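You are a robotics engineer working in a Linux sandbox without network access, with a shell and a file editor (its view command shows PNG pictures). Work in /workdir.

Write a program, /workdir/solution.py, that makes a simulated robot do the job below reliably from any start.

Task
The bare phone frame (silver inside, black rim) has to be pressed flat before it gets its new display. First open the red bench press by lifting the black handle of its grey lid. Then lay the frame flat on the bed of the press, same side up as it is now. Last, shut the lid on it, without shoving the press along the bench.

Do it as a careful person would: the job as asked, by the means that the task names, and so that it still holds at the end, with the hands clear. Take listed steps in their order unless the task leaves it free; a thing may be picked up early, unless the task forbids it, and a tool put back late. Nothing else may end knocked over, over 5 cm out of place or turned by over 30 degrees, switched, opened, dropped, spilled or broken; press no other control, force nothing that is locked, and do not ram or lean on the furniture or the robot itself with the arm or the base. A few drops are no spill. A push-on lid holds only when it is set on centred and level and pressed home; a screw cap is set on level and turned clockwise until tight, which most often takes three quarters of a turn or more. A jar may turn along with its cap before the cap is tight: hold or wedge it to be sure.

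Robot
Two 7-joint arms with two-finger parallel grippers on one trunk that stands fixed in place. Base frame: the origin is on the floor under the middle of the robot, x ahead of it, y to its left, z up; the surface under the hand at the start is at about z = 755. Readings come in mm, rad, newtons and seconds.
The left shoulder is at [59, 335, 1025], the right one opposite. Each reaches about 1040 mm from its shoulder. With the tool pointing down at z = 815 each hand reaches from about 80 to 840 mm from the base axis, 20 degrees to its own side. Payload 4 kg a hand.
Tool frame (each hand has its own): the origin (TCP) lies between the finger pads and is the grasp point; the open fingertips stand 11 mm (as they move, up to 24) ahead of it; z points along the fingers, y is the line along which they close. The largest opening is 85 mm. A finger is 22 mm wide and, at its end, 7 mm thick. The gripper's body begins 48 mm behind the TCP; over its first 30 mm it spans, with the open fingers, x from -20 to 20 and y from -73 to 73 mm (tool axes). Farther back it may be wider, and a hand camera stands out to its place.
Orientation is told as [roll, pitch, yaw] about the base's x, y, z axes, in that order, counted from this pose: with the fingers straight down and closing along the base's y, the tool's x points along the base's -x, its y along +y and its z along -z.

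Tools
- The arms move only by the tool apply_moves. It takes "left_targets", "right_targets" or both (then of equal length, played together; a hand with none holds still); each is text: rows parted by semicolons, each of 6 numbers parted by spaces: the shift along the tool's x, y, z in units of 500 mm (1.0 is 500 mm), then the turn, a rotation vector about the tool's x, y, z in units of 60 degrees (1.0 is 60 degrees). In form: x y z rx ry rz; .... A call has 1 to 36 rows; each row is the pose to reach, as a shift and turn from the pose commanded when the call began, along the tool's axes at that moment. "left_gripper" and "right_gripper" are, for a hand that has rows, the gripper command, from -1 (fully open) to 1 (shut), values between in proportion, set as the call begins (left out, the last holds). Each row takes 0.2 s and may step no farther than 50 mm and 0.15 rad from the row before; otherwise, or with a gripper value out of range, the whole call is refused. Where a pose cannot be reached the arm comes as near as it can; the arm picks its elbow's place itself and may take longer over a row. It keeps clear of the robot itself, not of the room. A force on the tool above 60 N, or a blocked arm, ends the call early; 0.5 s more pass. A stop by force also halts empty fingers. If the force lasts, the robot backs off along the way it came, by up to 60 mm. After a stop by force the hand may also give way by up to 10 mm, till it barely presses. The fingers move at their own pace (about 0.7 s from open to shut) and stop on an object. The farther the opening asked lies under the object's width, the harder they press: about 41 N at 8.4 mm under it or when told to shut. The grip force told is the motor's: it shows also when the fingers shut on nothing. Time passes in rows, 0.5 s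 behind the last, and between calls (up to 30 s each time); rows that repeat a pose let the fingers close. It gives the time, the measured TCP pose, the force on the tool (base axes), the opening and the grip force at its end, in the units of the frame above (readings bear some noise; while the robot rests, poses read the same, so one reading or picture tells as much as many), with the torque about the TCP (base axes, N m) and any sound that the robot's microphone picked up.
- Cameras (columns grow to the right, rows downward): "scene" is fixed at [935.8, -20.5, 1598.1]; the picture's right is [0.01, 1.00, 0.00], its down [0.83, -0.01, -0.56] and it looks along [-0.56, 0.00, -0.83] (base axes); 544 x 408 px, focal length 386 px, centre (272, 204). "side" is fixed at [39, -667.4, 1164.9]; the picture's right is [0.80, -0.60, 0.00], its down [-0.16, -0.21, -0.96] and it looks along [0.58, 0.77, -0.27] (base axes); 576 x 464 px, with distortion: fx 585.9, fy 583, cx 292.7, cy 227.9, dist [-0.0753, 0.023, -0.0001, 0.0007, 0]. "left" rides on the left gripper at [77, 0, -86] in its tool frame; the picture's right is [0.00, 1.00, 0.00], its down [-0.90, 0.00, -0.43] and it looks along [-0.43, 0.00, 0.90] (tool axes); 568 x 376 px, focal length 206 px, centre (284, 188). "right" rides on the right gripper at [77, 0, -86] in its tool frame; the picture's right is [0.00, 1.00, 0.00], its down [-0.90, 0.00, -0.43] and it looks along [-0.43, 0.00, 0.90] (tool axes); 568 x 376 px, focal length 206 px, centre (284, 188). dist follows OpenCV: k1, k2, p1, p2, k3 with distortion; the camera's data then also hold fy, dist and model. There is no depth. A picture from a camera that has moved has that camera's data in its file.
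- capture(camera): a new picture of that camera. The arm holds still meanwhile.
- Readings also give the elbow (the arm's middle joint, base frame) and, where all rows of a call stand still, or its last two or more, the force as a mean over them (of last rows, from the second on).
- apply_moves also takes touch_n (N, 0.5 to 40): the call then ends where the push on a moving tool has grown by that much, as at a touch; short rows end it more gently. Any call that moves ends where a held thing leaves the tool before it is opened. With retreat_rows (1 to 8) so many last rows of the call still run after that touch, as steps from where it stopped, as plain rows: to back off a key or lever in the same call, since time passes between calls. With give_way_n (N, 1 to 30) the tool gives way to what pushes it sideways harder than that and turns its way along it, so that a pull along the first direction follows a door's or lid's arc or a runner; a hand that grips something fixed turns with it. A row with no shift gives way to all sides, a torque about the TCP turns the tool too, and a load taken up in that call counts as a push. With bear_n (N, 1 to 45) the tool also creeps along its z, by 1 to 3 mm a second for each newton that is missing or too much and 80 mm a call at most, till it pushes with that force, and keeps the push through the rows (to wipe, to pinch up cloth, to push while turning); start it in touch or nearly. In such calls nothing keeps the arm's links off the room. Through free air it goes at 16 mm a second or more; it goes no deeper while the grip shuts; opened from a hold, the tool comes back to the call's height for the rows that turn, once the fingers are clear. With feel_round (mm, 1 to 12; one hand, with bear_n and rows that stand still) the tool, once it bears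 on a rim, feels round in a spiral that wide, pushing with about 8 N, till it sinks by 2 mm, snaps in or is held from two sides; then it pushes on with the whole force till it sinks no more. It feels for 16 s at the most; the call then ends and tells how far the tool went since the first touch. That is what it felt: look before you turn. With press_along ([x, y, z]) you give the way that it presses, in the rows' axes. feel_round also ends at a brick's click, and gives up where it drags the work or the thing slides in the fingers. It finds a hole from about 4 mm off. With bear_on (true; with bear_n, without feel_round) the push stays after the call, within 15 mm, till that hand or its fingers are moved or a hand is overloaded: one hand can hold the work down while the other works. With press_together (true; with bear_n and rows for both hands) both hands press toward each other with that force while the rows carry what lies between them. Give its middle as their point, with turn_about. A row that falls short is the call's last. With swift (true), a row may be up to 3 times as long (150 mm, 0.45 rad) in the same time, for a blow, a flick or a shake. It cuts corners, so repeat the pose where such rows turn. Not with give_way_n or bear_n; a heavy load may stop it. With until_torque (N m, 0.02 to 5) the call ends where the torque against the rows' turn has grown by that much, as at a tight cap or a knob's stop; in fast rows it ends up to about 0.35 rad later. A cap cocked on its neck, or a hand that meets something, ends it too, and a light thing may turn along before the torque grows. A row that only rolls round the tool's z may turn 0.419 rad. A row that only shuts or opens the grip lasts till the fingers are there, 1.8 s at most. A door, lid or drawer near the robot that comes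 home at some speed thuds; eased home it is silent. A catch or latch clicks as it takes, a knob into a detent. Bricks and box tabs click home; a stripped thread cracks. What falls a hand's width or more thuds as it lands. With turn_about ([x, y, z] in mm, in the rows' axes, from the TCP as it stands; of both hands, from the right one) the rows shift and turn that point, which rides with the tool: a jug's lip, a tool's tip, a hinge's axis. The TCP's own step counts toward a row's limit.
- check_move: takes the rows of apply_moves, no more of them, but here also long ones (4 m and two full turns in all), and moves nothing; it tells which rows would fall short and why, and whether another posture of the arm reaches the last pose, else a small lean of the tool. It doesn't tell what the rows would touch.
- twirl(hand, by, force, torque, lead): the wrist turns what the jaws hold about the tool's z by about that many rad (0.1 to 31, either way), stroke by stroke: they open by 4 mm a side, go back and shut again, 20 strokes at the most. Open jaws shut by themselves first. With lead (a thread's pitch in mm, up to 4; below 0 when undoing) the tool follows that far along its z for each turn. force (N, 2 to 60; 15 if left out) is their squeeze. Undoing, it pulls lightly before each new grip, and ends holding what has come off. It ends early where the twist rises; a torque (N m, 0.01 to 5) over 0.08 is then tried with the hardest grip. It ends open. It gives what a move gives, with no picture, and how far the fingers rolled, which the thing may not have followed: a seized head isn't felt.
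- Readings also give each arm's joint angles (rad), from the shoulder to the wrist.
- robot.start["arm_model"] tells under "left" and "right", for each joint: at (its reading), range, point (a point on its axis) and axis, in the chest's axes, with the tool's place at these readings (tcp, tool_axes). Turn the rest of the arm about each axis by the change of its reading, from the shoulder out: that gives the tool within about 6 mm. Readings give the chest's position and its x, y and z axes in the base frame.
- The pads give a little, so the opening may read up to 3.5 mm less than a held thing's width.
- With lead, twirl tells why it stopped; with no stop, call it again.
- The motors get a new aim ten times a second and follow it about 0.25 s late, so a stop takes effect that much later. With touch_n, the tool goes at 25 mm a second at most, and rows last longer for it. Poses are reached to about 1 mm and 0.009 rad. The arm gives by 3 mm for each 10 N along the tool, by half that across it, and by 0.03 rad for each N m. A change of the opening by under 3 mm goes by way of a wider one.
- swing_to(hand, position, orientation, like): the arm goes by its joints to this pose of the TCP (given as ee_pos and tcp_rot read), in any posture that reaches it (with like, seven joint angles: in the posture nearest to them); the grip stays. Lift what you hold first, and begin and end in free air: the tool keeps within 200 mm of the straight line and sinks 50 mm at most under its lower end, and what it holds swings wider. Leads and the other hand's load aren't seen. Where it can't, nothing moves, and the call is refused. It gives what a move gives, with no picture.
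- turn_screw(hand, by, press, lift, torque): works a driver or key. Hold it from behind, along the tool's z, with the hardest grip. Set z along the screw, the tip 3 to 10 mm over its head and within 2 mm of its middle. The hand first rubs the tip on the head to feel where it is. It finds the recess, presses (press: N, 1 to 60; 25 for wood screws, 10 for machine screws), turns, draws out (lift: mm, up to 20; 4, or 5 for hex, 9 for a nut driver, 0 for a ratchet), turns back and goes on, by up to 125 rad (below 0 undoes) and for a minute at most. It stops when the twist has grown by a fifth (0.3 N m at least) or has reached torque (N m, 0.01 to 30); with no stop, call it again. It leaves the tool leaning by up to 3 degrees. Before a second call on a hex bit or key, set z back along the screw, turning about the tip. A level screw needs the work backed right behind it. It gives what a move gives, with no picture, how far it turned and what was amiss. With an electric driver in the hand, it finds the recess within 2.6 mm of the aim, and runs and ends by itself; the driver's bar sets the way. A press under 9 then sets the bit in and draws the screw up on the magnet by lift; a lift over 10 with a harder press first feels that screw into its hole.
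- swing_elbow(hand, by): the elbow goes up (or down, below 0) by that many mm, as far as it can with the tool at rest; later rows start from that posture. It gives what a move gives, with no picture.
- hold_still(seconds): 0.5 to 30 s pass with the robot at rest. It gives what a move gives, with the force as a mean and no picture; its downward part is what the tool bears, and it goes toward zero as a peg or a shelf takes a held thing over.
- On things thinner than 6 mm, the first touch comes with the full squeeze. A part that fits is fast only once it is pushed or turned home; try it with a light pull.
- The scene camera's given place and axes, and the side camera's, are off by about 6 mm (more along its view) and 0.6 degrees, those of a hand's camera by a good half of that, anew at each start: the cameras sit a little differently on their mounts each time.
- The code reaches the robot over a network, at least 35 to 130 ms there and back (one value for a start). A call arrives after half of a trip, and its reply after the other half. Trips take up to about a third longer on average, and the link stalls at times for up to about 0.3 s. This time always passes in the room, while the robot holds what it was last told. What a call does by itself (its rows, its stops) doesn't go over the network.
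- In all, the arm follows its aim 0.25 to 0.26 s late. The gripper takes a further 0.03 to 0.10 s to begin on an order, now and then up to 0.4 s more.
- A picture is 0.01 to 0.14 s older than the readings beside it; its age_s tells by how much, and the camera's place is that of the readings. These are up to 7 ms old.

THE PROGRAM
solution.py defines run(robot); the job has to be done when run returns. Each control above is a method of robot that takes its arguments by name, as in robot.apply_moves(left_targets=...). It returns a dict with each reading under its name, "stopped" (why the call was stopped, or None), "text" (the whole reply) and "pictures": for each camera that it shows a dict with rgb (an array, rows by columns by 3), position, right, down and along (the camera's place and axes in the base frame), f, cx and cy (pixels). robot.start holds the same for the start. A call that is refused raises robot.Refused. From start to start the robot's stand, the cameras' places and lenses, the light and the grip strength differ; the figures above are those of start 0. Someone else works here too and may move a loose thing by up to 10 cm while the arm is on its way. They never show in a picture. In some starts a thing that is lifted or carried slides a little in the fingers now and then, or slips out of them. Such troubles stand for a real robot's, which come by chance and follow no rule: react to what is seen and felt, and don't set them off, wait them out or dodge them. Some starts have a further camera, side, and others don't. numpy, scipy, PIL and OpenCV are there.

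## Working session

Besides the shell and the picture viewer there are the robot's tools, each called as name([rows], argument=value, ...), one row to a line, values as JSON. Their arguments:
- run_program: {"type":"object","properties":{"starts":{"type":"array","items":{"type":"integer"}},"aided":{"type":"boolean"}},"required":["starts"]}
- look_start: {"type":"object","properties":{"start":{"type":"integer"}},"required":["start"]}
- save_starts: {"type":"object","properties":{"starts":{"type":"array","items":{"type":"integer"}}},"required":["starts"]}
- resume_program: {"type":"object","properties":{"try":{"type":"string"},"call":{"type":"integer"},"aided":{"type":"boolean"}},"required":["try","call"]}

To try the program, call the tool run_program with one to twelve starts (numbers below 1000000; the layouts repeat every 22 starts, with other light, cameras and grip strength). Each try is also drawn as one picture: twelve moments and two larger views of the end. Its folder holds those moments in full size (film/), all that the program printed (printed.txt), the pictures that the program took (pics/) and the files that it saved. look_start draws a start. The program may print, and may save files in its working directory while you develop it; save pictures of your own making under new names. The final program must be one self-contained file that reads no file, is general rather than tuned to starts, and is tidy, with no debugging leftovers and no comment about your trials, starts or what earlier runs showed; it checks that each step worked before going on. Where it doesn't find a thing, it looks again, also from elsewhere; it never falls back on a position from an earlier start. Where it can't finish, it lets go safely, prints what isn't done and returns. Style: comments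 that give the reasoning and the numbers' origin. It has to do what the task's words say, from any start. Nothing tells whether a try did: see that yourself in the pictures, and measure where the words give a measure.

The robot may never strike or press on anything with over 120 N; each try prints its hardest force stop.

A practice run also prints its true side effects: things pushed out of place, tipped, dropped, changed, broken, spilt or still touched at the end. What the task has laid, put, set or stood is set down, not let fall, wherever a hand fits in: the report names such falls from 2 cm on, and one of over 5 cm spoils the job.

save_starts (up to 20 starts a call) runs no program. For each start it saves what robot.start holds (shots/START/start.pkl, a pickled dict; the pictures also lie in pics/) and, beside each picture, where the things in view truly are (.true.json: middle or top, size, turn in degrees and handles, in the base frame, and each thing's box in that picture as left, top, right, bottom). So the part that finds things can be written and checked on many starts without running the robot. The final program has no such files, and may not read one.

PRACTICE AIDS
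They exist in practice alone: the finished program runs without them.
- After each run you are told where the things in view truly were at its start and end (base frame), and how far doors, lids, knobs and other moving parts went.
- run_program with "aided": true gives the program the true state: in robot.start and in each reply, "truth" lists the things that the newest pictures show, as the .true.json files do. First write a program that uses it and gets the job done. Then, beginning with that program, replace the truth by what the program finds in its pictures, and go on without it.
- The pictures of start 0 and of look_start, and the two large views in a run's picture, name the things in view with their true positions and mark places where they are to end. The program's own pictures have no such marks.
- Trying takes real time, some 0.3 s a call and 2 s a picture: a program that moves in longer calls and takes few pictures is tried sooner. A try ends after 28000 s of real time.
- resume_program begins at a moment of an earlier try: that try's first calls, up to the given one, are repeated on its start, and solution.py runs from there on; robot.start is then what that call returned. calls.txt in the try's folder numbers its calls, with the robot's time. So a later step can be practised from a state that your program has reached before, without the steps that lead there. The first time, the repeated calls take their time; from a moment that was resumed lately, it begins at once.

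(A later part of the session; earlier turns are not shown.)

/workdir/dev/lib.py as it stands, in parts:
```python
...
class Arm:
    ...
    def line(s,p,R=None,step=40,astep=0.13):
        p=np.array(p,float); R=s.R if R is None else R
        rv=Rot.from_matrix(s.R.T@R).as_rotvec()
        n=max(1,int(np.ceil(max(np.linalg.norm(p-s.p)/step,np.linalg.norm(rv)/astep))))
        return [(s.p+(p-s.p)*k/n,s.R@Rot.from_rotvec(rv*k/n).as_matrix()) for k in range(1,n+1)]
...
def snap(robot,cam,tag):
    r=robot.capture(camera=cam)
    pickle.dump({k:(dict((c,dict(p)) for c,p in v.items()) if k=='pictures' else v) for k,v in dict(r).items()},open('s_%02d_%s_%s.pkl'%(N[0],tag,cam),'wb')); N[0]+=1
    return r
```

run_program(starts=[0], aided=true)

```text
start 0: the program ran to its end; ended at 39 s after 38 calls; force stops 0; side effects: none; picture: runs/004_start0/film.png
truly, at the start (base frame, mm): press lid middle [420.0, 10.0, 790.0], turned to -4.0 degrees (shut 0.0, open 110.0); phone frame middle [745.0, 20.0, 795.0], turned 90.0 degrees; press bed top [414.0, 10.0, 774.0], turned 90.0 degrees; bonding press middle [413.0, 10.0, 777.0], turned -90.0 degrees; steel tweezers middle [573.0, 110.0, 763.0], turned 86.0 degrees; tweezer arm middle [576.0, 99.0, 763.0], turned to -0.0 degrees (shut 0.0, open 4.0); blue glue brush middle [555.0, -19.0, 763.0], turned 92.0 degrees; glue tin middle [575.0, -235.0, 769.0], turned -90.0 degrees; steel screw dish middle [577.0, -150.0, 768.0], turned 90.0 degrees; spray head middle [801.0, -205.0, 884.0], turned 128.0 degrees; spray trigger middle [815.0, -222.0, 952.0], turned to -0.0 degrees (shut 0.0, open 22.0)
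truly, at the end (base frame, mm): press lid middle [484.0, 10.0, 837.0], turned to 110.0 degrees (shut 0.0, open 110.0); phone frame middle [745.0, 20.0, 795.0], turned 90.0 degrees; press bed top [414.0, 10.0, 774.0], turned 90.0 degrees; bonding press middle [413.0, 10.0, 777.0], turned -90.0 degrees; steel tweezers middle [573.0, 110.0, 763.0], turned 86.0 degrees; tweezer arm middle [576.0, 99.0, 763.0], turned to -0.0 degrees (shut 0.0, open 4.0); blue glue brush middle [555.0, -19.0, 763.0], turned 92.0 degrees; steel screw dish middle [577.0, -150.0, 768.0], turned 90.0 degrees; glue tin middle [575.0, -235.0, 769.0], turned -90.0 degrees; laptop lid middle [779.0, 67.0, 788.0], turned to -0.0 degrees (shut 0.0, open 130.0); grey laptop middle [779.0, 67.0, 771.0], turned 85.0 degrees; spray head middle [801.0, -205.0, 884.0], turned 128.0 degrees; plain paper sheet middle [808.0, 163.0, 761.0]; spray trigger middle [815.0, -222.0, 952.0], turned to -0.0 degrees (shut 0.0, open 22.0); small black battery middle [717.0, -150.0, 762.0], turned 82.0 degrees
truly, parts that move: press lid turns from 0 (shut) to 110 (open) degrees: -4 at the start, -4 to 110 on the way, 110 at the end; tweezer arm turns from 0 (shut) to 4 (open) degrees: -0 at the start, -0 to -0 on the way, -0 at the end; spray trigger turns from 0 (shut) to 22 (open) degrees: -0 at the start, -0 to -0 on the way, -0 at the end; laptop lid turns from 0 (shut) to 130 (open) degrees: -0 at the start, -0 to -0 on the way, -0 at the end; new phone display flex cable turns from 0 (shut) to 170 (open) degrees: -0 at the start, -0 to -0 on the way, -0 at the end
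460.2, 10.8, 891.6] rot [0.093, 0.002, 1.562] F [-4.4, 2.3, 4.7] T [-0.09, 0.18, -0.22] w 9.6 26.1 q [0.483, 0.689, -0.269, 1.41, 0.12, 1.133, 0.827]
a=74 t 24.8 cmd [482.4  10.  888.7] pos [481.2, 10.8, 890.9] rot [0.196, 0.002, 1.561] F [-1.9, -0.3, 2.3] T [0.12, 0.03, -0.22] w 9.6 25.7 q [0.44, 0.791, -0.283, 1.23, 0.084, 1.297, 0.895]
a=86 t 26.2 cmd [501.4  10.  883.6] pos [501.8, 10.8, 885.2] rot [0.307, 0.005, 1.562] F [-0.9, 2.6, 3.6] T [-0.12, 0.08, -0.29] w 9.6 25.2 q [0.41, 0.916, -0.291, 1.021, 0.052, 1.478, 0.948]
a=98 t 27.6 cmd [519.   10.  874.8] pos [519.9, 10.9, 875.8] rot [0.417, 0.01, 1.565] F [1.5, 2.2, 1.8] T [-0.18, 0.09, -0.27] w 9.9 25.0 q [0.396, 1.056, -0.298, 0.787, 0.024, 1.667, 0.984]
a=110 t 29.0 cmd [534.4  10.  862.7] pos [533.4, 11.0, 864.8] rot [0.527, 0.005, 1.564] F [-2.6, 3.7, 4.3] T [-0.24, 0.02, -0.32] w 9.9 24.9 q [0.407, 1.227, -0.298, 0.482, 0.002, 1.899, 1.004]
{'name': 'press lid', 'centre': [484.0, 10.0, 837.0], 'handles': [[530.0, 10.0, 857.0]], 'moves': 'turns', 'axis': [0.0, 1.0, 0.0], 'pivot': [467.0, 10.0, 792.0], 'now': 110.0, 'shut_open': [0.0, 110.0]} {'name': 'bonding press', 'centre': [413.0, 10.0, 777.0], 'size': [200.0, 124.0, 44.0], 'yaw': -90.0, 'tilt': 0, 'foot_top_z': [755.0, 799.0]}
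released t 31.0 cmd [534.4  10.  862.7] pos [533.4, 11.0, 864.9] rot [0.527, 0.009, 1.569] F [0.2, -0.3, 0.0] T [-0.01, -0.03, 0.0] w 30.2 0.1 q [0.405, 1.225, -0.3, 0.489, 0.0, 1.895, 1.002]
STOP None ['left hand out of reach, approached as far as the arm can: row 1 (row 1: joint 6 at its end (1 is at the shoulder); short by 5.0 mm and 0.0 rad)']
{'name': 'press lid', 'centre': [484.0, 10.0, 837.0], 'handles': [[530.0, 10.0, 857.0]], 'moves': 'turns', 'axis': [0.0, 1.0, 0.0], 'pivot': [467.0, 10.0, 792.0], 'now': 110.0, 'shut_open': [0.0, 110.0]} {'name': 'bonding press', 'centre': [413.0, 10.0, 777.0], 'size': [200.0, 124.0, 44.0], 'yaw': -90.0, 'tilt': 0, 'foot_top_z': [755.0, 799.0]}
tilt t 39.0 cmd [397. 140. 850.] pos [396.3, 138.3, 850.9] rot [-0.002, 0.869, 1.573] F [-0.1, 0.2, 1.2] T [0.0, -0.01, 0.04] w 85.2 0.0 q [-0.799, 0.983, -1.004, 2.201, -0.276, 0.335, 1.89]
{'name': 'press lid', 'centre': [484.0, 10.0, 837.0], 'handles': [[530.0, 10.0, 857.0]], 'moves': 'turns', 'axis': [0.0, 1.0, 0.0], 'pivot': [467.0, 10.0, 792.0], 'now': 110.0, 'shut_open': [0.0, 110.0]} {'name': 'bonding press', 'centre': [413.0, 10.0, 777.0], 'size': [200.0, 124.0, 44.0], 'yaw': -90.0, 'tilt': 0, 'foot_top_z': [755.0, 799.0]}
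```

```bash
cd /workdir; cut -c1-220 runs/004_start0/printed.txt | head -22; cat > dev/mp.py <<'E'
import sys,pickle,cv2,numpy as np,glob
out=sys.argv[1]; cols=int(sys.argv[2]); k=float(sys.argv[3])
ims=[]
for f in sys.argv[4:]:
    if f.endswith('.pkl'):
        d=pickle.load(open(f,'rb')); im=list(d['pictures'].values())[0]['rgb'][:,:,::-1].copy()
    else: im=cv2.imread(f)
    im=cv2.resize(im,None,fx=k,fy=k,interpolation=cv2.INTER_CUBIC if k>1 else cv2.INTER_AREA)
    cv2.putText(im,'/'.join(f.split('/')[-3:])[-40:],(5,16),0,0.5,(0,255,255),1); ims.append(im)
h=max(i.shape[0] for i in ims);w=max(i.shape[1] for i in ims)
ims=[cv2.copyMakeBorder(i,0,h-i.shape[0],0,w-i.shape[1],0) for i in ims]
while len(ims)%cols: ims.append(np.zeros_like(ims[0]))
cv2.imwrite(out,np.vstack([np.hstack(ims[i:i+cols]) for i in range(0,len(ims),cols)]))
E
R=runs/004_start0; python3 dev/mp.py m1.png 2 1.5 $R/s_0[0-4]*left.pkl $R/s_08*; python3 dev/mp.py m2.png 2 1.5 $R/s_09* $R/s_11* $R/s_10* $R/s_12*
```

```text
over frame t 3.5 cmd [725. 110. 905.] pos [725.3, 108.4, 905.0] rot [0.005, 0.7, 1.576] F [0.6, -0.2, -0.1] T [-0.04, -0.02, 0.02] w 85.2 0.1 q [-0.147, 1.114, -0.56, 0.799, -0.211, 1.223, 1.529]
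 t 4.6 cmd [745.  80. 845.] pos [745.1, 79.7, 845.6] rot [0.002, 0.698, 1.572] F [0.2, 0.5, 0.8] T [0.02, 0.04, -0.04] w 85.2 0.0 q [-0.079, 1.239, -0.545, 0.702, -0.197, 1.183, 1.541]
over press t 8.3 cmd [413.  10. 944.] pos [411.0, 9.7, 944.4] rot [-0.002, 0.0, 1.573] F [0.1, 0.4, -0.8] T [-0.02, 0.03, 0.02] w 85.2 0.1 q [0.529, 0.508, -0.321, 1.555, 0.175, 1.105, 0.679]
over press t 9.5 cmd [413.  50. 894.] pos [411.0, 49.8, 894.8] rot [0.0, 0.001, 1.573] F [0.0, -0.1, 0.4] T [-0.02, -0.02, 0.02] w 85.2 0.1 q [0.456, 0.518, -0.312, 1.723, 0.188, 0.929, 0.728]
pre t 11.3 cmd [353.  10. 876.] pos [353.5, 10.1, 876.7] rot [-0.52, 0.003, 1.572] F [0.4, -0.3, 0.0] T [0.01, -0.02, 0.0] w 35.1 0.1 q [1.429, 0.44, 0.361, 2.136, 0.752, 0.464, -0.209]
at t 13.1 cmd [379.   10.  830.9] pos [378.8, 11.1, 831.0] rot [-0.522, 0.002, 1.572] F [-0.5, -0.2, -0.6] T [0.01, 0.01, 0.02] w 35.1 0.2 q [1.414, 0.581, 0.442, 2.147, 0.838, 0.291, -0.288]
gripped t 15.2 cmd [379.   10.  830.9] pos [378.2, 10.9, 830.6] rot [-0.52, -0.002, 1.566] F [-2.9, 0.3, 0.6] T [0.1, -0.03, -0.03] w 9.6 25.3 q [1.414, 0.581, 0.44, 2.147, 0.84, 0.29, -0.283]
a=2 t 16.4 cmd [383.2  10.  839.7] pos [380.7, 11.0, 836.7] rot [-0.463, -0.004, 1.567] F [-4.2, -0.8, -6.8] T [0.08, 0.12, -0.19] w 9.6 25.8 q [1.262, 0.539, 0.291, 2.103, 0.747, 0.363, -0.138]
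a=14 t 17.8 cmd [394.2  10.  855.9] pos [390.2, 10.9, 852.6] rot [-0.349, -0.002, 1.566] F [-6.7, -0.2, -5.0] T [0.06, 0.1, -0.19] w 9.6 25.6 q [0.997, 0.497, 0.058, 2.0, 0.552, 0.503, 0.159]
a=26 t 19.2 cmd [408.3  10.  869.5] pos [403.3, 10.9, 867.2] rot [-0.237, -0.007, 1.566] F [-8.7, 1.3, -0.8] T [0.0, 0.16, -0.21] w 9.6 25.7 q [0.801, 0.503, -0.093, 1.873, 0.384, 0.654, 0.405]
a=38 t 20.6 cmd [424.9  10.  879.9] pos [420.4, 10.9, 879.7] rot [-0.124, -0.003, 1.562] F [-9.3, 3.2, 1.3] T [-0.03, 0.15, -0.28] w 9.6 26.2 q [0.653, 0.541, -0.187, 1.73, 0.26, 0.812, 0.597]
a=50 t 22.0 cmd [443.3  10.  886.8] pos [439.6, 10.9, 888.1] rot [-0.014, 0.002, 1.56] F [-6.5, 1.6, 2.2] T [-0.08, 0.16, -0.18] w 9.6 25.6 q [0.55, 0.604, -0.241, 1.578, 0.176, 0.969, 0.733]
a=62 t 23.4 cmd [462.7  10.  889.7] pos [460.2, 10.8, 891.6] rot [0.093, 0.002, 1.562] F [-4.4, 2.3, 4.7] T [-0.09, 0.18, -0.22] w 9.6 26.1 q [0.483, 0.689, -0.269, 1.41, 0.12, 1.133, 0.827]
a=74 t 24.8 cmd [482.4  10.  888.7] pos [481.2, 10.8, 890.9] rot [0.196, 0.002, 1.561] F [-1.9, -0.3, 2.3] T [0.12, 0.03, -0.22] w 9.6 25.7 q [0.44, 0.791, -0.283, 1.23, 0.084, 1.297, 0.895]
a=86 t 26.2 cmd [501.4  10.  883.6] pos [501.8, 10.8, 885.2] rot [0.307, 0.005, 1.562] F [-0.9, 2.6, 3.6] T [-0.12, 0.08, -0.29] w 9.6 25.2 q [0.41, 0.916, -0.291, 1.021, 0.052, 1.478, 0.948]
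a=98 t 27.6 cmd [519.   10.  874.8] pos [519.9, 10.9, 875.8] rot [0.417, 0.01, 1.565] F [1.5, 2.2, 1.8] T [-0.18, 0.09, -0.27] w 9.9 25.0 q [0.396, 1.056, -0.298, 0.787, 0.024, 1.667, 0.984]
a=110 t 29.0 cmd [534.4  10.  862.7] pos [533.4, 11.0, 864.8] rot [0.527, 0.005, 1.564] F [-2.6, 3.7, 4.3] T [-0.24, 0.02, -0.32] w 9.9 24.9 q [0.407, 1.227, -0.298, 0.482, 0.002, 1.899, 1.004]
{'name': 'press lid', 'centre': [484.0, 10.0, 837.0], 'handles': [[530.0, 10.0, 857.0]], 'moves': 'turns', 'axis': [0.0, 1.0, 0.0], 'pivot': [467.0, 10.0, 792.0], 'now': 110.0, 'shut_open': [0.0, 110.0]} {'name': 'bondin
released t 31.0 cmd [534.4  10.  862.7] pos [533.4, 11.0, 864.9] rot [0.527, 0.009, 1.569] F [0.2, -0.3, 0.0] T [-0.01, -0.03, 0.0] w 30.2 0.1 q [0.405, 1.225, -0.3, 0.489, 0.0, 1.895, 1.002]
STOP None ['left hand out of reach, approached as far as the arm can: row 1 (row 1: joint 6 at its end (1 is at the shoulder); short by 5.0 mm and 0.0 rad)']
{'name': 'press lid', 'centre': [484.0, 10.0, 837.0], 'handles': [[530.0, 10.0, 857.0]], 'moves': 'turns', 'axis': [0.0, 1.0, 0.0], 'pivot': [467.0, 10.0, 792.0], 'now': 110.0, 'shut_open': [0.0, 110.0]} {'name': 'bondin
tilt t 39.0 cmd [397. 140. 850.] pos [396.3, 138.3, 850.9] rot [-0.002, 0.869, 1.573] F [-0.1, 0.2, 1.2] T [0.0, -0.01, 0.04] w 85.2 0.0 q [-0.799, 0.983, -1.004, 2.201, -0.276, 0.335, 1.89]
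```

View /workdir/m1.png

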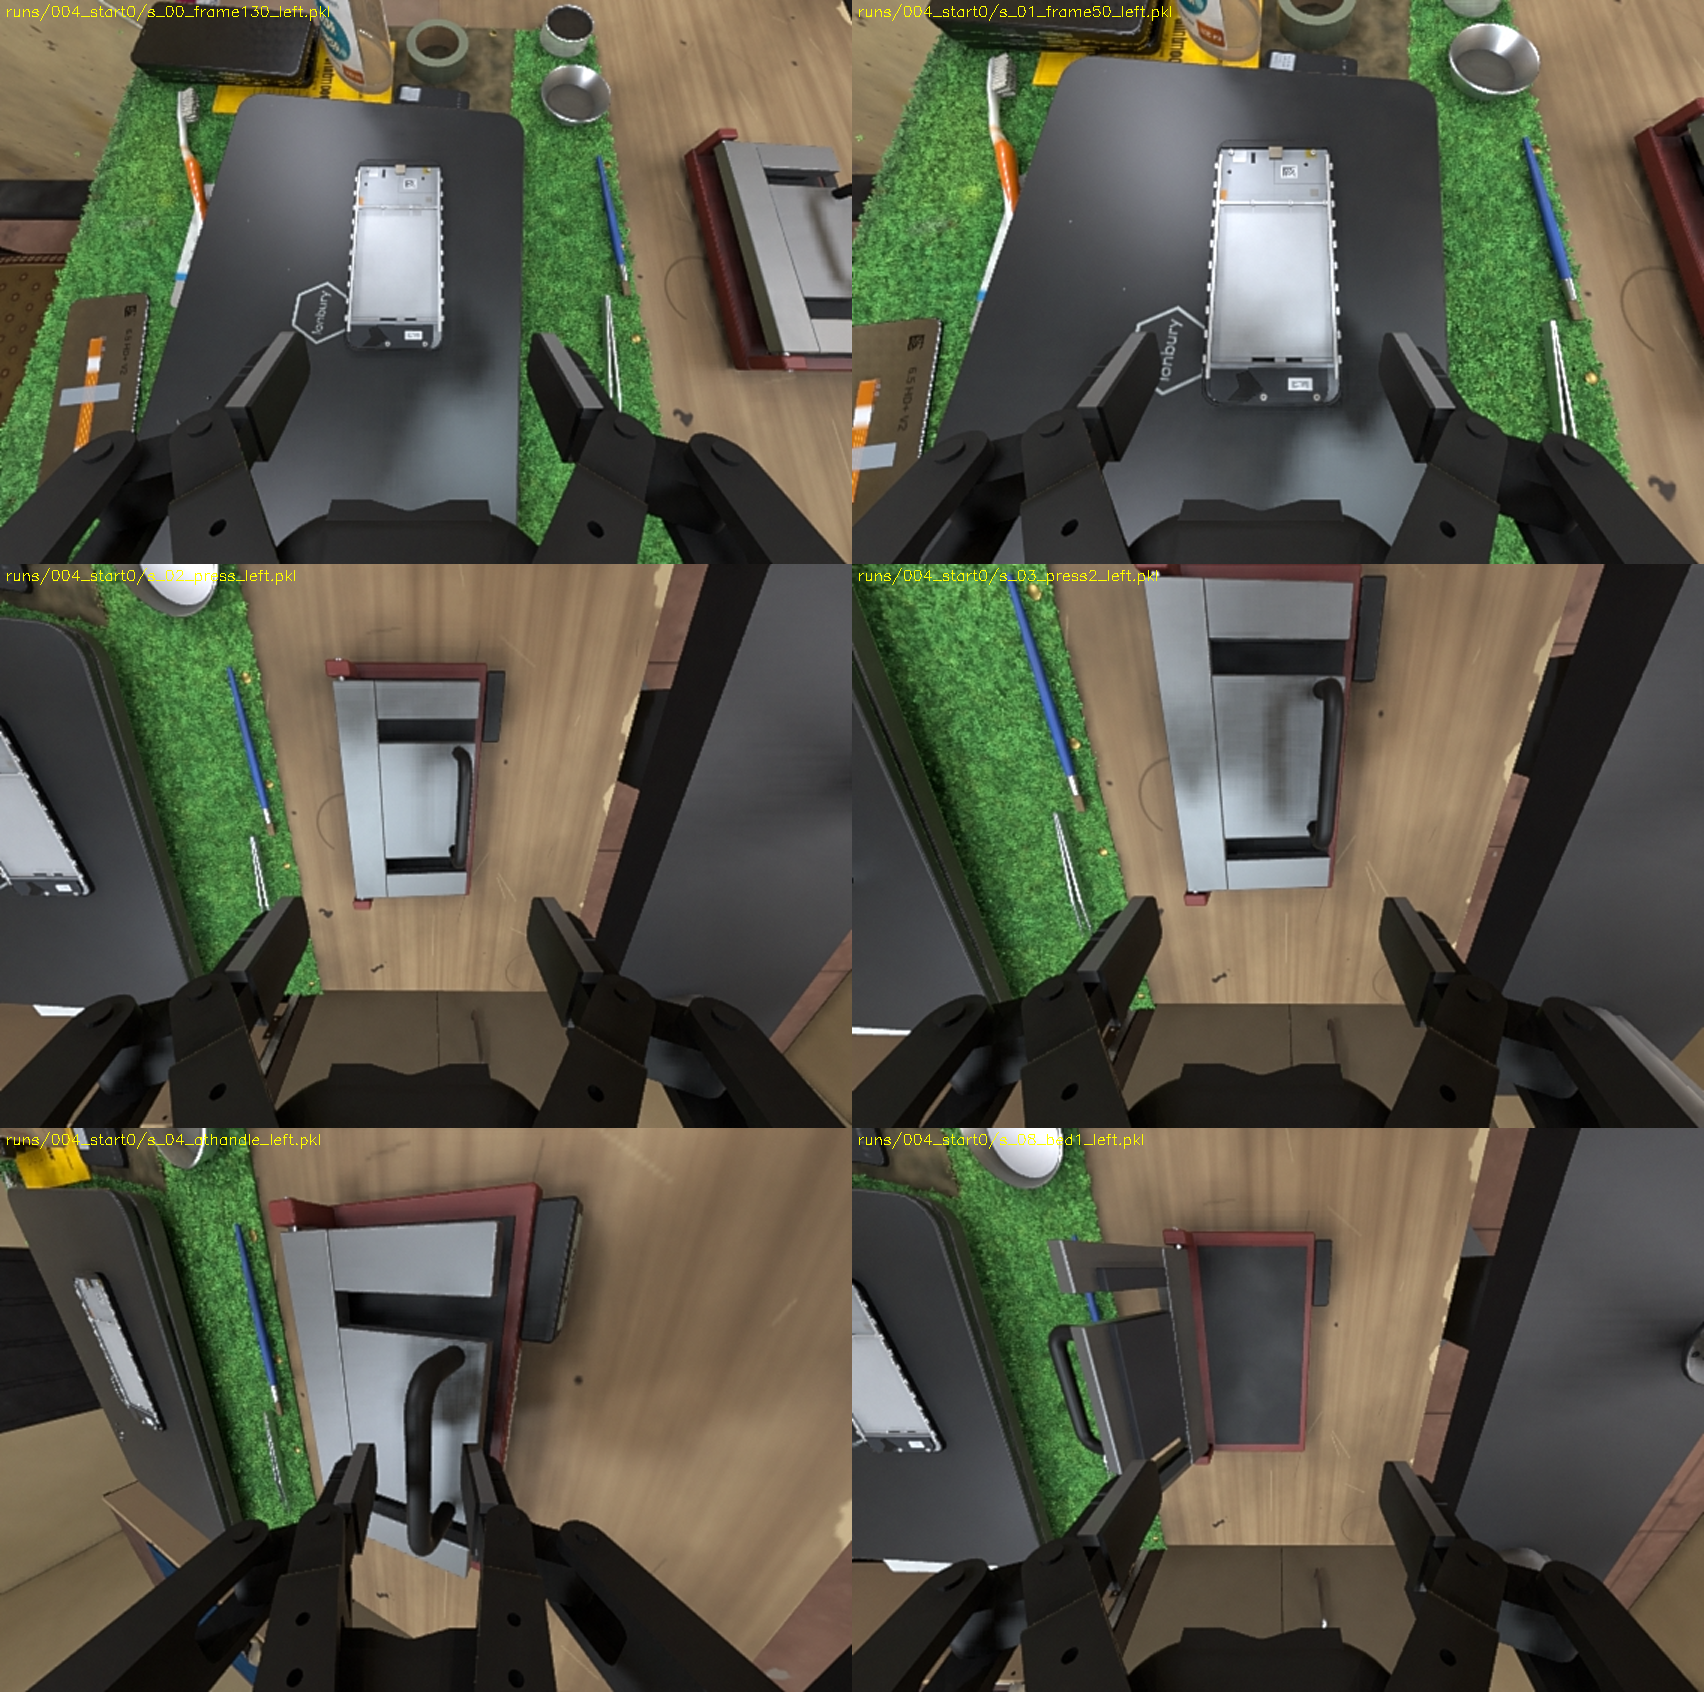

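View /workdir/m2.png

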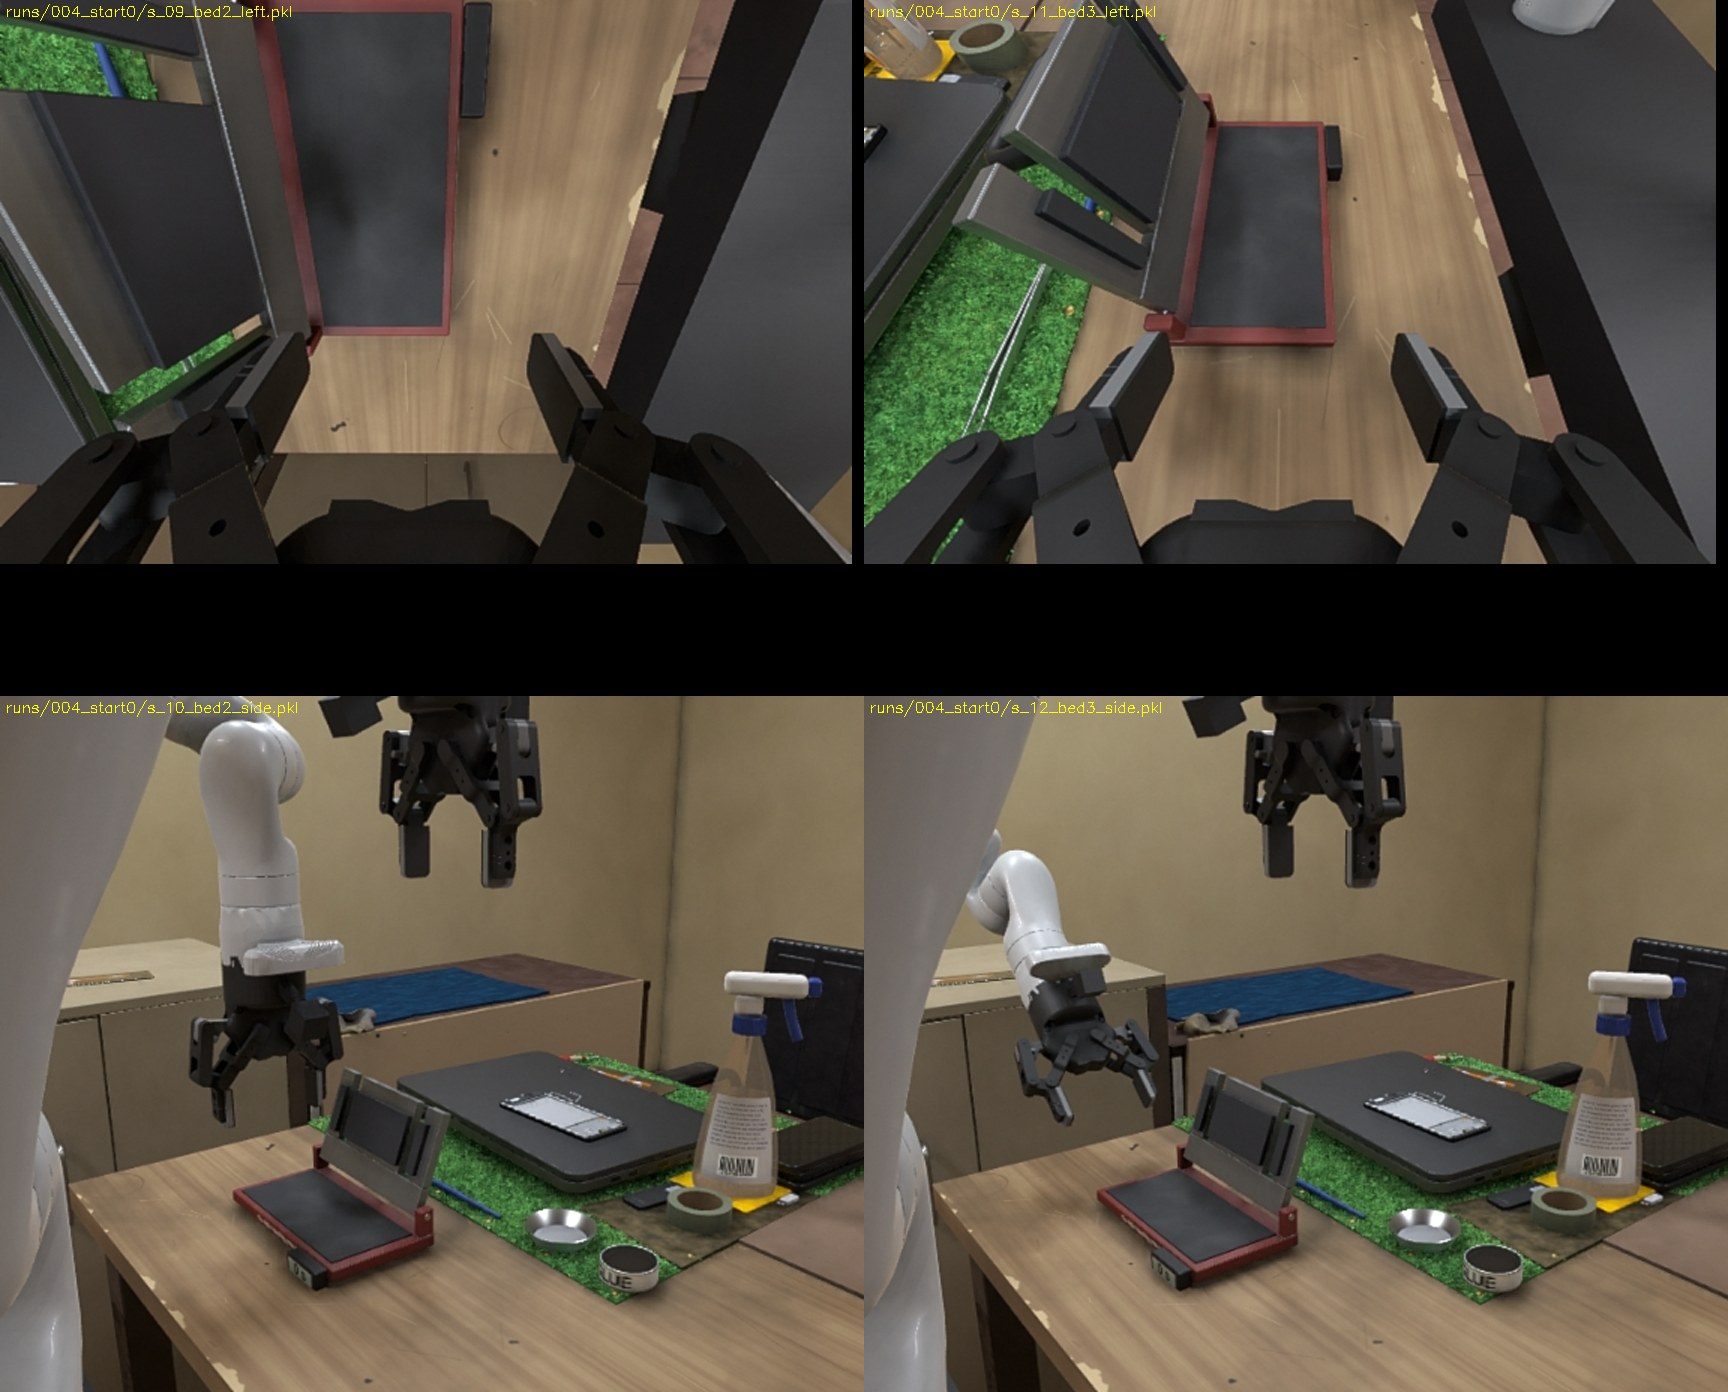

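```bash
cd /workdir; cat > dev/zoom.py <<'E'
import sys,pickle,cv2,numpy as np
def load(f):
    d=pickle.load(open(f,'rb')); return list(d['pictures'].values())[0],d
def zoom(im,x0,y0,x1,y1,k):
    c=cv2.resize(im[y0:y1,x0:x1],None,fx=k,fy=k,interpolation=cv2.INTER_CUBIC)
    c=(255*(c/255.)**0.7).astype(np.uint8)
    for x in range((x0+9)//10*10,x1,10):
        X=int((x-x0+.5)*k); cv2.line(c,(X,0),(X,6),(0,255,255),1)
        if x%20==0: cv2.putText(c,str(x),(X-12,18),0,0.4,(0,255,255),1)
    for y in range((y0+9)//10*10,y1,10):
        Y=int((y-y0+.5)*k); cv2.line(c,(0,Y),(6,Y),(0,255,255),1)
        if y%20==0: cv2.putText(c,str(y),(8,Y+4),0,0.4,(0,255,255),1)
    return c
if __name__=='__main__':
    p,d=load(sys.argv[1]); cv2.imwrite(sys.argv[2],zoom(p['rgb'][:,:,::-1],*map(int,sys.argv[3:8])))
E
R=runs/004_start0; python3 dev/zoom.py $R/s_02* m1.png 200 50 350 245 6; python3 dev/zoom.py $R/s_11* m2.png 50 0 330 240 5; python3 - <<'E'
import sys; sys.path.insert(0,'dev')
from zoom import *
import glob
for f in sorted(glob.glob('runs/004_start0/s_*left.pkl')):
    p,d=load(f); print(f,{k:v for k,v in p.items() if k!='rgb'},d['left_ee_pos'],d['left_tcp_rot'])
E
```

```text
Traceback (most recent call last):
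  File "<stdin>", line 5, in <module>
KeyError: 'left_ee_pos'
```

View /workdir/m1.png

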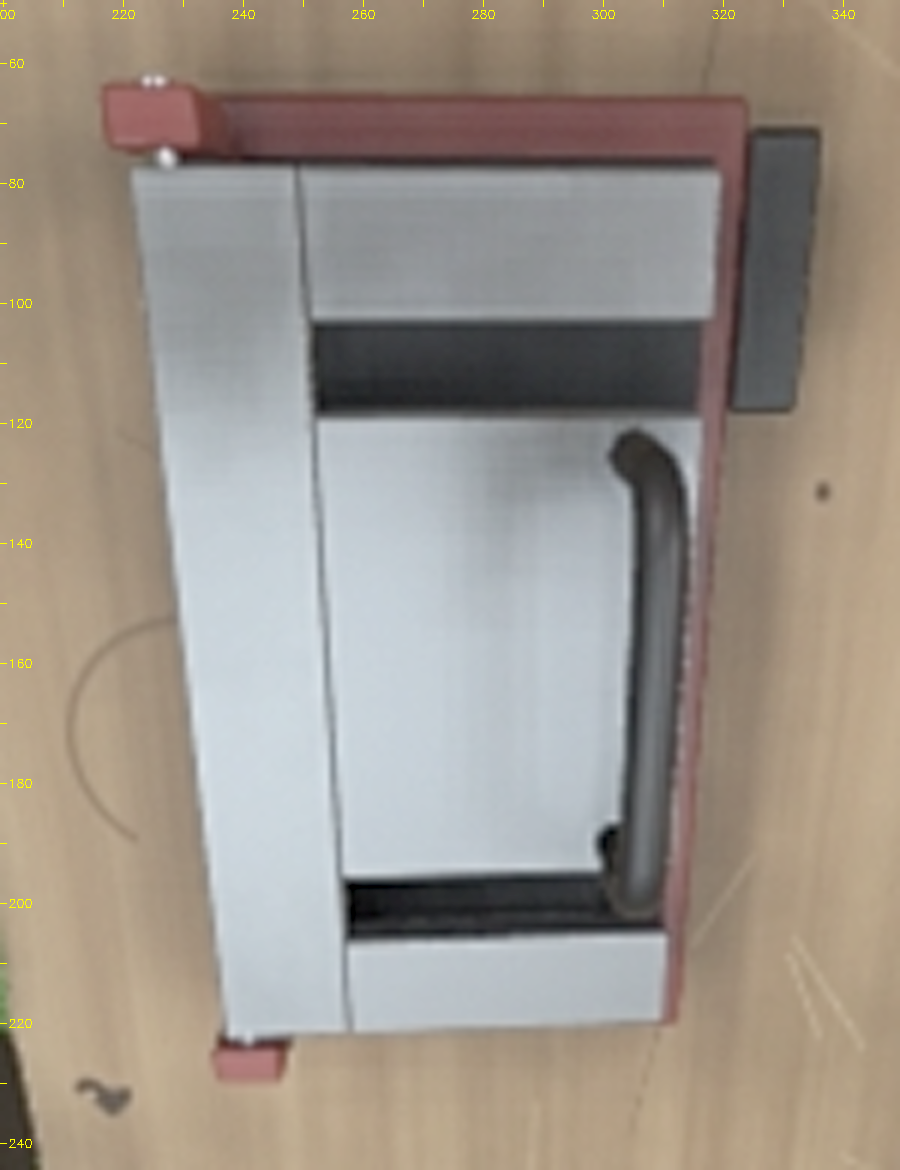

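View /workdir/m2.png

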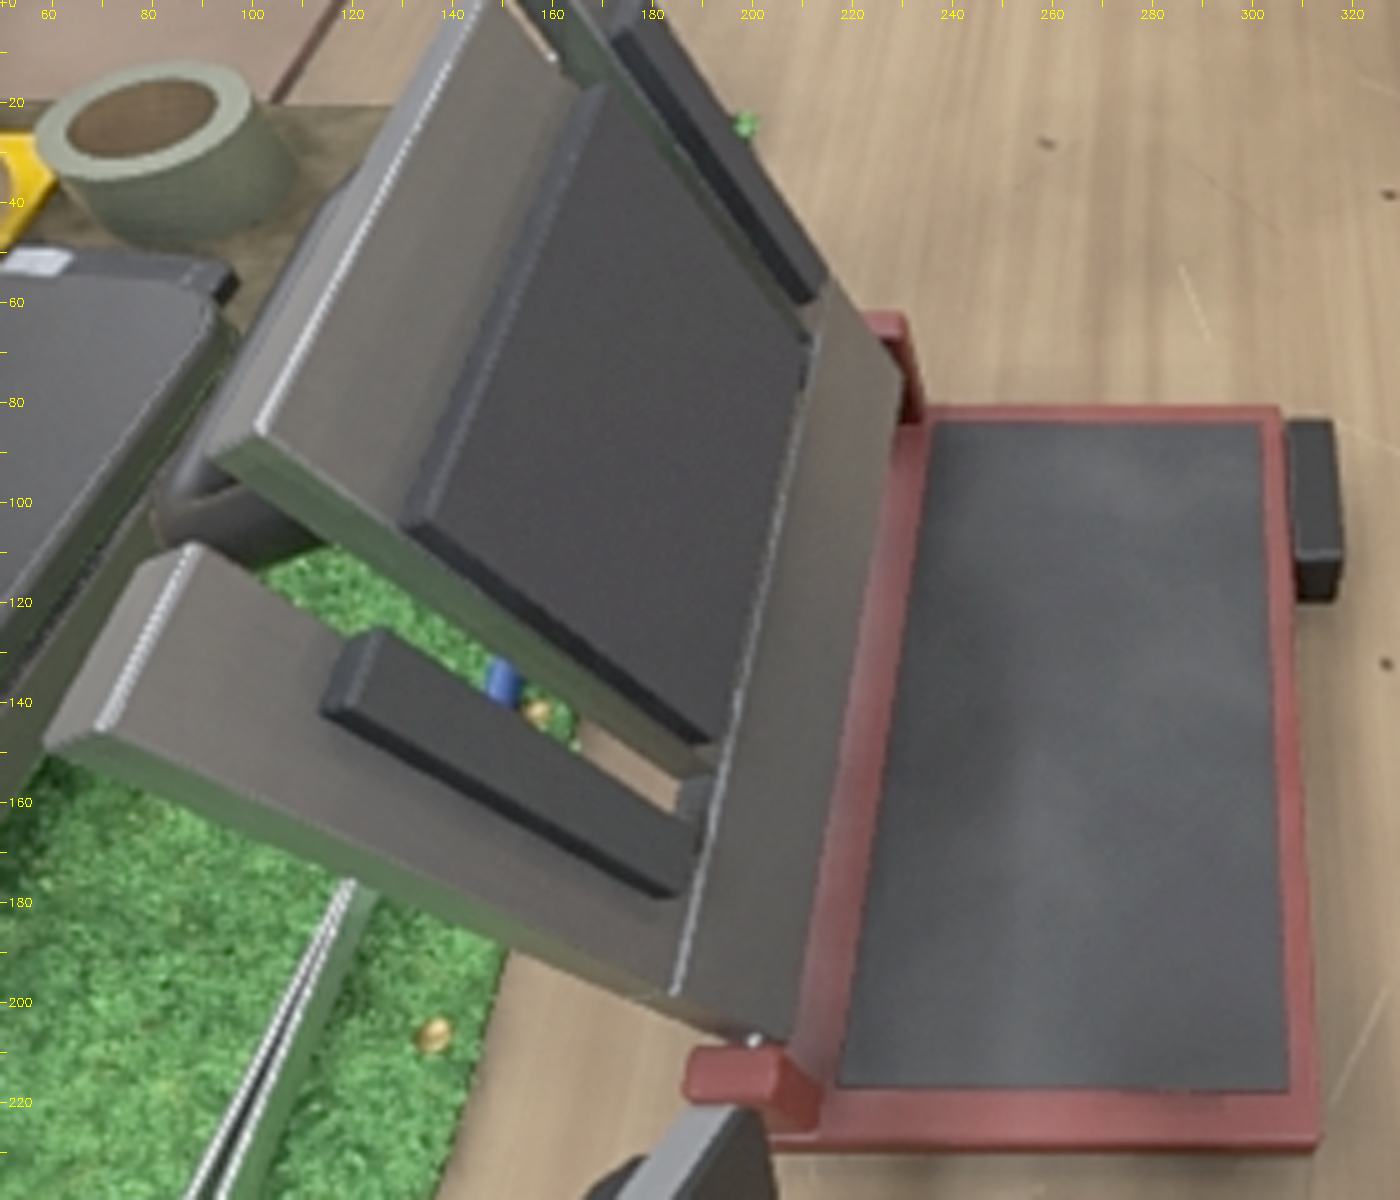

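```bash
cd /workdir; cat > dev/cal.py <<'E'
import sys; sys.path.insert(0,'dev')
from zoom import *
import glob,itertools
from scipy.spatial.transform import Rotation as Rot
from scipy.optimize import least_squares
def pose(p,e):
    A=np.c_[p['right'],p['down'],p['along']]
    u,_,vt=np.linalg.svd(A); A=u@vt
    return p['position']+A@e[:3], A@Rot.from_rotvec(e[3:6]/1000).as_matrix()
def rays(p,e,uv,off=0.5):
    c,A=pose(p,e); uv=np.asarray(uv,float).reshape(-1,2)
    d=np.c_[(uv[:,0]+off-p['cx'])/p['f'],(uv[:,1]+off-p['cy'])/p['f'],np.ones(len(uv))]@A.T
    return c,d
def calib(P,off=0.5,verbose=True):
    sift=cv2.SIFT_create(3000,contrastThreshold=0.02,enable_precise_upscale=True)
    F=[]
    for p in P:
        g=cv2.cvtColor(p['rgb'],cv2.COLOR_RGB2GRAY); m=np.full(g.shape,255,np.uint8); m[280:]=0; m[215:,140:430]=0
        k,d=sift.detectAndCompute(g,m); F.append((np.array([q.pt for q in k]),d))
    M=[]
    def res(e,M):
        out=[]
        for i,j,a,b in M:
            c1,d1=rays(P[i],e,a,off);c2,d2=rays(P[j],e,b,off)
            t=c2-c1; n1=np.cross(t,d1); n2=np.cross(t,d2)
            out.append(P[i]['f']*(n1*d2).sum(1)/np.sqrt((n1**2).sum(1)+(n2**2).sum(1)))
        return np.concatenate(out)
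    for i,j in itertools.combinations(range(len(P)),2):
        m=[x for x,y in cv2.BFMatcher().knnMatch(F[i][1],F[j][1],k=2) if x.distance<0.75*y.distance]
        a=F[i][0][[x.queryIdx for x in m]];b=F[j][0][[x.trainIdx for x in m]]
        if len(m)<5: continue
        ok=abs(res(np.zeros(6),[(i,j,a,b)]))<5
        if ok.sum()>=5: M.append((i,j,a[ok],b[ok]))
    if verbose: print([(i,j,len(a)) for i,j,a,b in M])
    s=least_squares(lambda e:np.r_[res(e,M)/0.25,e[:3]/3,e[3:]/6],np.zeros(6),loss='soft_l1')
    if verbose: print('err',s.x.round(2),'sd',np.sqrt(np.diag(np.linalg.inv(s.jac.T@s.jac))).round(2),'med',np.median(abs(res(s.x,M))),np.median(abs(res(0*s.x,M))))
    return s.x
def onz(p,e,uv,z):
    c,d=rays(p,e,uv); return c+d*((z-c[2])/d[:,2])[:,None]
if __name__=='__main__':
    P=[load(f)[0] for f in sorted(glob.glob('runs/004_start0/s_*left.pkl'))]
    for off in (0,0.5,1): e=calib(P,off)
    e=calib(P,0.5)
    np.set_printoptions(suppress=True,precision=1)
    px=lambda x,y,x0,y0,k:(x/k+x0-.5,y/k+y0-.5)
    print('bed',onz(P[7],e,[px(*q,50,0,5) for q in[(935,423),(1260,423),(1288,1090),(835,1087)]],774))
    print('base',onz(P[7],e,[px(*q,50,0,5) for q in[(925,405),(1279,407),(1320,1138)]],772))
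    print(P[7]['position'],P[7]['right'])
E
python3 dev/cal.py; cat runs/004_start0/pics/002_left.json
```

```text
[(0, 1, 50), (2, 3, 27), (2, 5, 56), (2, 7, 5), (3, 4, 6), (3, 6, 14), (5, 6, 7), (6, 7, 10)]
err [ 1.35 -2.83 -4.53 -8.45  5.08 20.56] sd [2.58 0.48 2.34 1.59 1.31 1.15] med 0.44499181966421364 0.5049509462556285
[(0, 1, 50), (2, 3, 27), (2, 5, 56), (2, 7, 6), (3, 4, 6), (3, 6, 14), (5, 6, 7), (6, 7, 10)]
err [ 0.54 -2.8  -3.92 -6.24  3.46 20.17] sd [2.38 0.48 2.22 1.56 1.28 1.07] med 0.4599552561809544 0.5330348357138247
[(0, 1, 50), (2, 3, 27), (2, 5, 56), (2, 7, 6), (3, 4, 6), (3, 6, 14), (5, 6, 7), (6, 7, 10)]
err [-0.1  -2.77 -3.37 -3.82  1.77 19.39] sd [2.31 0.48 2.15 1.5  1.26 1.05] med 0.45247641026032726 0.5169813128882702
[(0, 1, 50), (2, 3, 27), (2, 5, 56), (2, 7, 6), (3, 4, 6), (3, 6, 14), (5, 6, 7), (6, 7, 10)]
err [ 0.54 -2.8  -3.92 -6.24  3.46 20.17] sd [2.38 0.48 2.22 1.56 1.28 1.07] med 0.4599552561809544 0.5330348357138247
bed [[456.  -86.8 774. ]
 [368.9 -84.8 774. ]
 [372.8  98.6 774. ]
 [461.5  96.5 774. ]]
base [[459.9 -96.3 772. ]
 [363.1 -93.2 772. ]
 [367.  107.7 772. ]]
[396.  154.2 965.2] [-1. -0. -0.]
{"position": [725.3, 105.4, 1019.8], "right": [-1.0, -0.0035, 0.0026], "down": [-0.0041, 0.9677, -0.2522], "along": [-0.0017, -0.2522, -0.9677], "f": 206.1, "cx": 284.0, "cy": 188.0, "age_s": 0.038}
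```

```bash
cd /workdir; cat > dev/cal2.py <<'E'
import sys; sys.path.insert(0,'dev')
from cal import *
P=[load(f)[0] for f in sorted(glob.glob('runs/004_start0/s_*left.pkl'))]
for p in P: print({k:v for k,v in p.items() if k!='rgb'})
sift=cv2.SIFT_create(3000,contrastThreshold=0.02,enable_precise_upscale=True)
F=[]
for p in P:
    g=cv2.cvtColor(p['rgb'],cv2.COLOR_RGB2GRAY); m=np.full(g.shape,255,np.uint8); m[280:]=0; m[215:,140:430]=0
    k,d=sift.detectAndCompute(g,m); F.append((np.array([q.pt for q in k]),d))
for i,j in [(0,1),(2,3),(2,5)]:
    m=[x for x,y in cv2.BFMatcher().knnMatch(F[i][1],F[j][1],k=2) if x.distance<0.75*y.distance]
    a=F[i][0][[x.queryIdx for x in m]];b=F[j][0][[x.trainIdx for x in m]]
    c1,d1=rays(P[i],np.zeros(6),a);c2,d2=rays(P[j],np.zeros(6),b)
    t=c2-c1; n1=np.cross(t,d1); n2=np.cross(t,d2)
    r=206*(n1*d2).sum(1)/np.sqrt((n1**2).sum(1)+(n2**2).sum(1))
    print(i,j,len(m),np.sort(r).round(2))
E
python3 dev/cal2.py
```

```text
{'position': array([ 725.3,  105.4, 1019.8]), 'right': array([-1.    , -0.0035,  0.0026]), 'down': array([-0.0041,  0.9677, -0.2522]), 'along': array([-0.0017, -0.2522, -0.9677]), 'f': 206.1, 'cx': 284.0, 'cy': 188.0, 'age_s': 0.038}
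{'position': array([744.1,  75.8, 960.6]), 'right': array([-1.    , -0.0016,  0.0016]), 'down': array([-0.0019,  0.9678, -0.2518]), 'along': array([-0.0012, -0.2518, -0.9678]), 'f': 206.1, 'cx': 284.0, 'cy': 188.0, 'age_s': 0.044}
{'position': array([ 411. ,  -67.4, 1030.2]), 'right': array([-1.    , -0.0029, -0.002 ]), 'down': array([-0.0035,  0.9034,  0.4289]), 'along': array([ 5.000e-04,  4.289e-01, -9.034e-01]), 'f': 206.1, 'cx': 284.0, 'cy': 188.0, 'age_s': 0.027}
{'position': array([411. , -26.3, 981. ]), 'right': array([-1.e+00, -3.e-03, -3.e-04]), 'down': array([-0.0028,  0.9039,  0.4277]), 'along': array([-0.0011,  0.4277, -0.9039]), 'f': 206.1, 'cx': 284.0, 'cy': 188.0, 'age_s': 0.043}
{'position': array([335.3, -65.8, 905.9]), 'right': array([-0.8668, -0.0034, -0.4985]), 'down': array([-0.2168,  0.903 ,  0.3709]), 'along': array([ 0.4489,  0.4296, -0.7835]), 'f': 206.1, 'cx': 284.0, 'cy': 188.0, 'age_s': 0.049}
{'position': array([ 397.2,  -68.6, 1047.3]), 'right': array([-1.    , -0.0042,  0.0048]), 'down': array([-0.0018,  0.9042,  0.4272]), 'along': array([-0.0062,  0.4272, -0.9042]), 'f': 206.1, 'cx': 284.0, 'cy': 188.0, 'age_s': 0.034}
{'position': array([385.5, -28.3, 965.5]), 'right': array([-1.0e+00, -2.9e-03,  1.0e-04]), 'down': array([-0.0025,  0.9026,  0.4305]), 'along': array([-0.0014,  0.4305, -0.9026]), 'f': 206.1, 'cx': 284.0, 'cy': 188.0, 'age_s': 0.039}
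{'position': array([396. , 154.2, 965.2]), 'right': array([-1.    , -0.0042, -0.0013]), 'down': array([-0.0033,  0.9112, -0.412 ]), 'along': array([ 0.0029, -0.412 , -0.9112]), 'f': 206.1, 'cx': 284.0, 'cy': 188.0, 'age_s': 0.026}
0 1 72 [-8.1310e+01 -7.4100e+01 -6.9340e+01 -6.8420e+01 -3.1620e+01 -2.2060e+01
 -1.7710e+01 -1.6390e+01 -1.6080e+01 -1.2970e+01 -1.2680e+01 -8.4900e+00
 -8.3100e+00 -8.2900e+00 -7.9900e+00 -6.8300e+00 -1.8400e+00 -1.4600e+00
 -1.3800e+00 -1.0900e+00 -9.0000e-01 -7.9000e-01 -7.0000e-01 -6.0000e-01
 -6.0000e-01 -5.6000e-01 -4.7000e-01 -4.5000e-01 -3.2000e-01 -2.1000e-01
 -2.0000e-01 -1.8000e-01 -1.8000e-01 -1.6000e-01 -1.6000e-01 -1.0000e-01
 -9.0000e-02 -6.0000e-02 -6.0000e-02 -2.0000e-02  5.0000e-02  7.0000e-02
  9.0000e-02  1.1000e-01  1.2000e-01  1.6000e-01  1.6000e-01  2.3000e-01
  2.5000e-01  3.1000e-01  3.8000e-01  4.6000e-01  4.6000e-01  5.7000e-01
  5.7000e-01  6.4000e-01  6.5000e-01  6.7000e-01  7.6000e-01  9.2000e-01
  1.1300e+00  1.1700e+00  1.2400e+00  1.4900e+00  4.4000e+00  4.6900e+00
  8.1100e+00  1.0490e+01  2.7400e+01  5.1740e+01  8.9840e+01  1.2455e+02]
2 3 49 [-9.746e+01 -9.651e+01 -5.975e+01 -3.953e+01 -3.648e+01 -3.073e+01
 -2.664e+01 -2.454e+01 -2.189e+01 -1.879e+01 -1.050e+01 -8.960e+00
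 -4.500e-01 -4.000e-01 -3.700e-01 -3.300e-01 -3.100e-01 -1.900e-01
 -1.500e-01 -1.400e-01 -7.000e-02 -7.000e-02 -4.000e-02  5.000e-02
  9.000e-02  1.000e-01  1.100e-01  1.800e-01  3.500e-01  5.800e-01
  9.400e-01  1.990e+00  2.800e+00  3.530e+00  3.810e+00  4.450e+00
  4.450e+00  4.520e+00  4.520e+00  5.350e+00  7.470e+00  9.060e+00
  1.227e+01  1.327e+01  1.549e+01  1.646e+01  2.906e+01  5.342e+01
  9.448e+01]
2 5 75 [-2.0310e+01 -2.0070e+01 -1.4850e+01 -1.1710e+01 -6.1000e+00 -5.3900e+00
 -2.8200e+00 -2.3900e+00 -1.9400e+00 -1.3400e+00 -9.9000e-01 -9.2000e-01
 -8.7000e-01 -7.6000e-01 -7.0000e-01 -6.6000e-01 -6.4000e-01 -5.3000e-01
 -5.0000e-01 -4.5000e-01 -4.4000e-01 -4.3000e-01 -3.8000e-01 -3.6000e-01
 -2.4000e-01 -2.3000e-01 -1.3000e-01 -8.0000e-02 -6.0000e-02 -2.0000e-02
 -2.0000e-02 -1.0000e-02  4.0000e-02  6.0000e-02  7.0000e-02  1.1000e-01
  1.3000e-01  1.3000e-01  2.3000e-01  2.3000e-01  2.4000e-01  2.5000e-01
  2.6000e-01  2.8000e-01  2.8000e-01  2.8000e-01  2.8000e-01  2.9000e-01
  3.2000e-01  3.3000e-01  3.7000e-01  4.1000e-01  5.8000e-01  5.9000e-01
  6.6000e-01  7.8000e-01  9.3000e-01  1.2200e+00  1.6000e+00  2.2100e+00
  2.3300e+00  4.0000e+00  6.0100e+00  7.0300e+00  7.8700e+00  8.1900e+00
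  9.2400e+00  1.1350e+01  2.9160e+01  3.1560e+01  3.5810e+01  4.1030e+01
  4.4490e+01  8.1120e+01  1.0654e+02]
```

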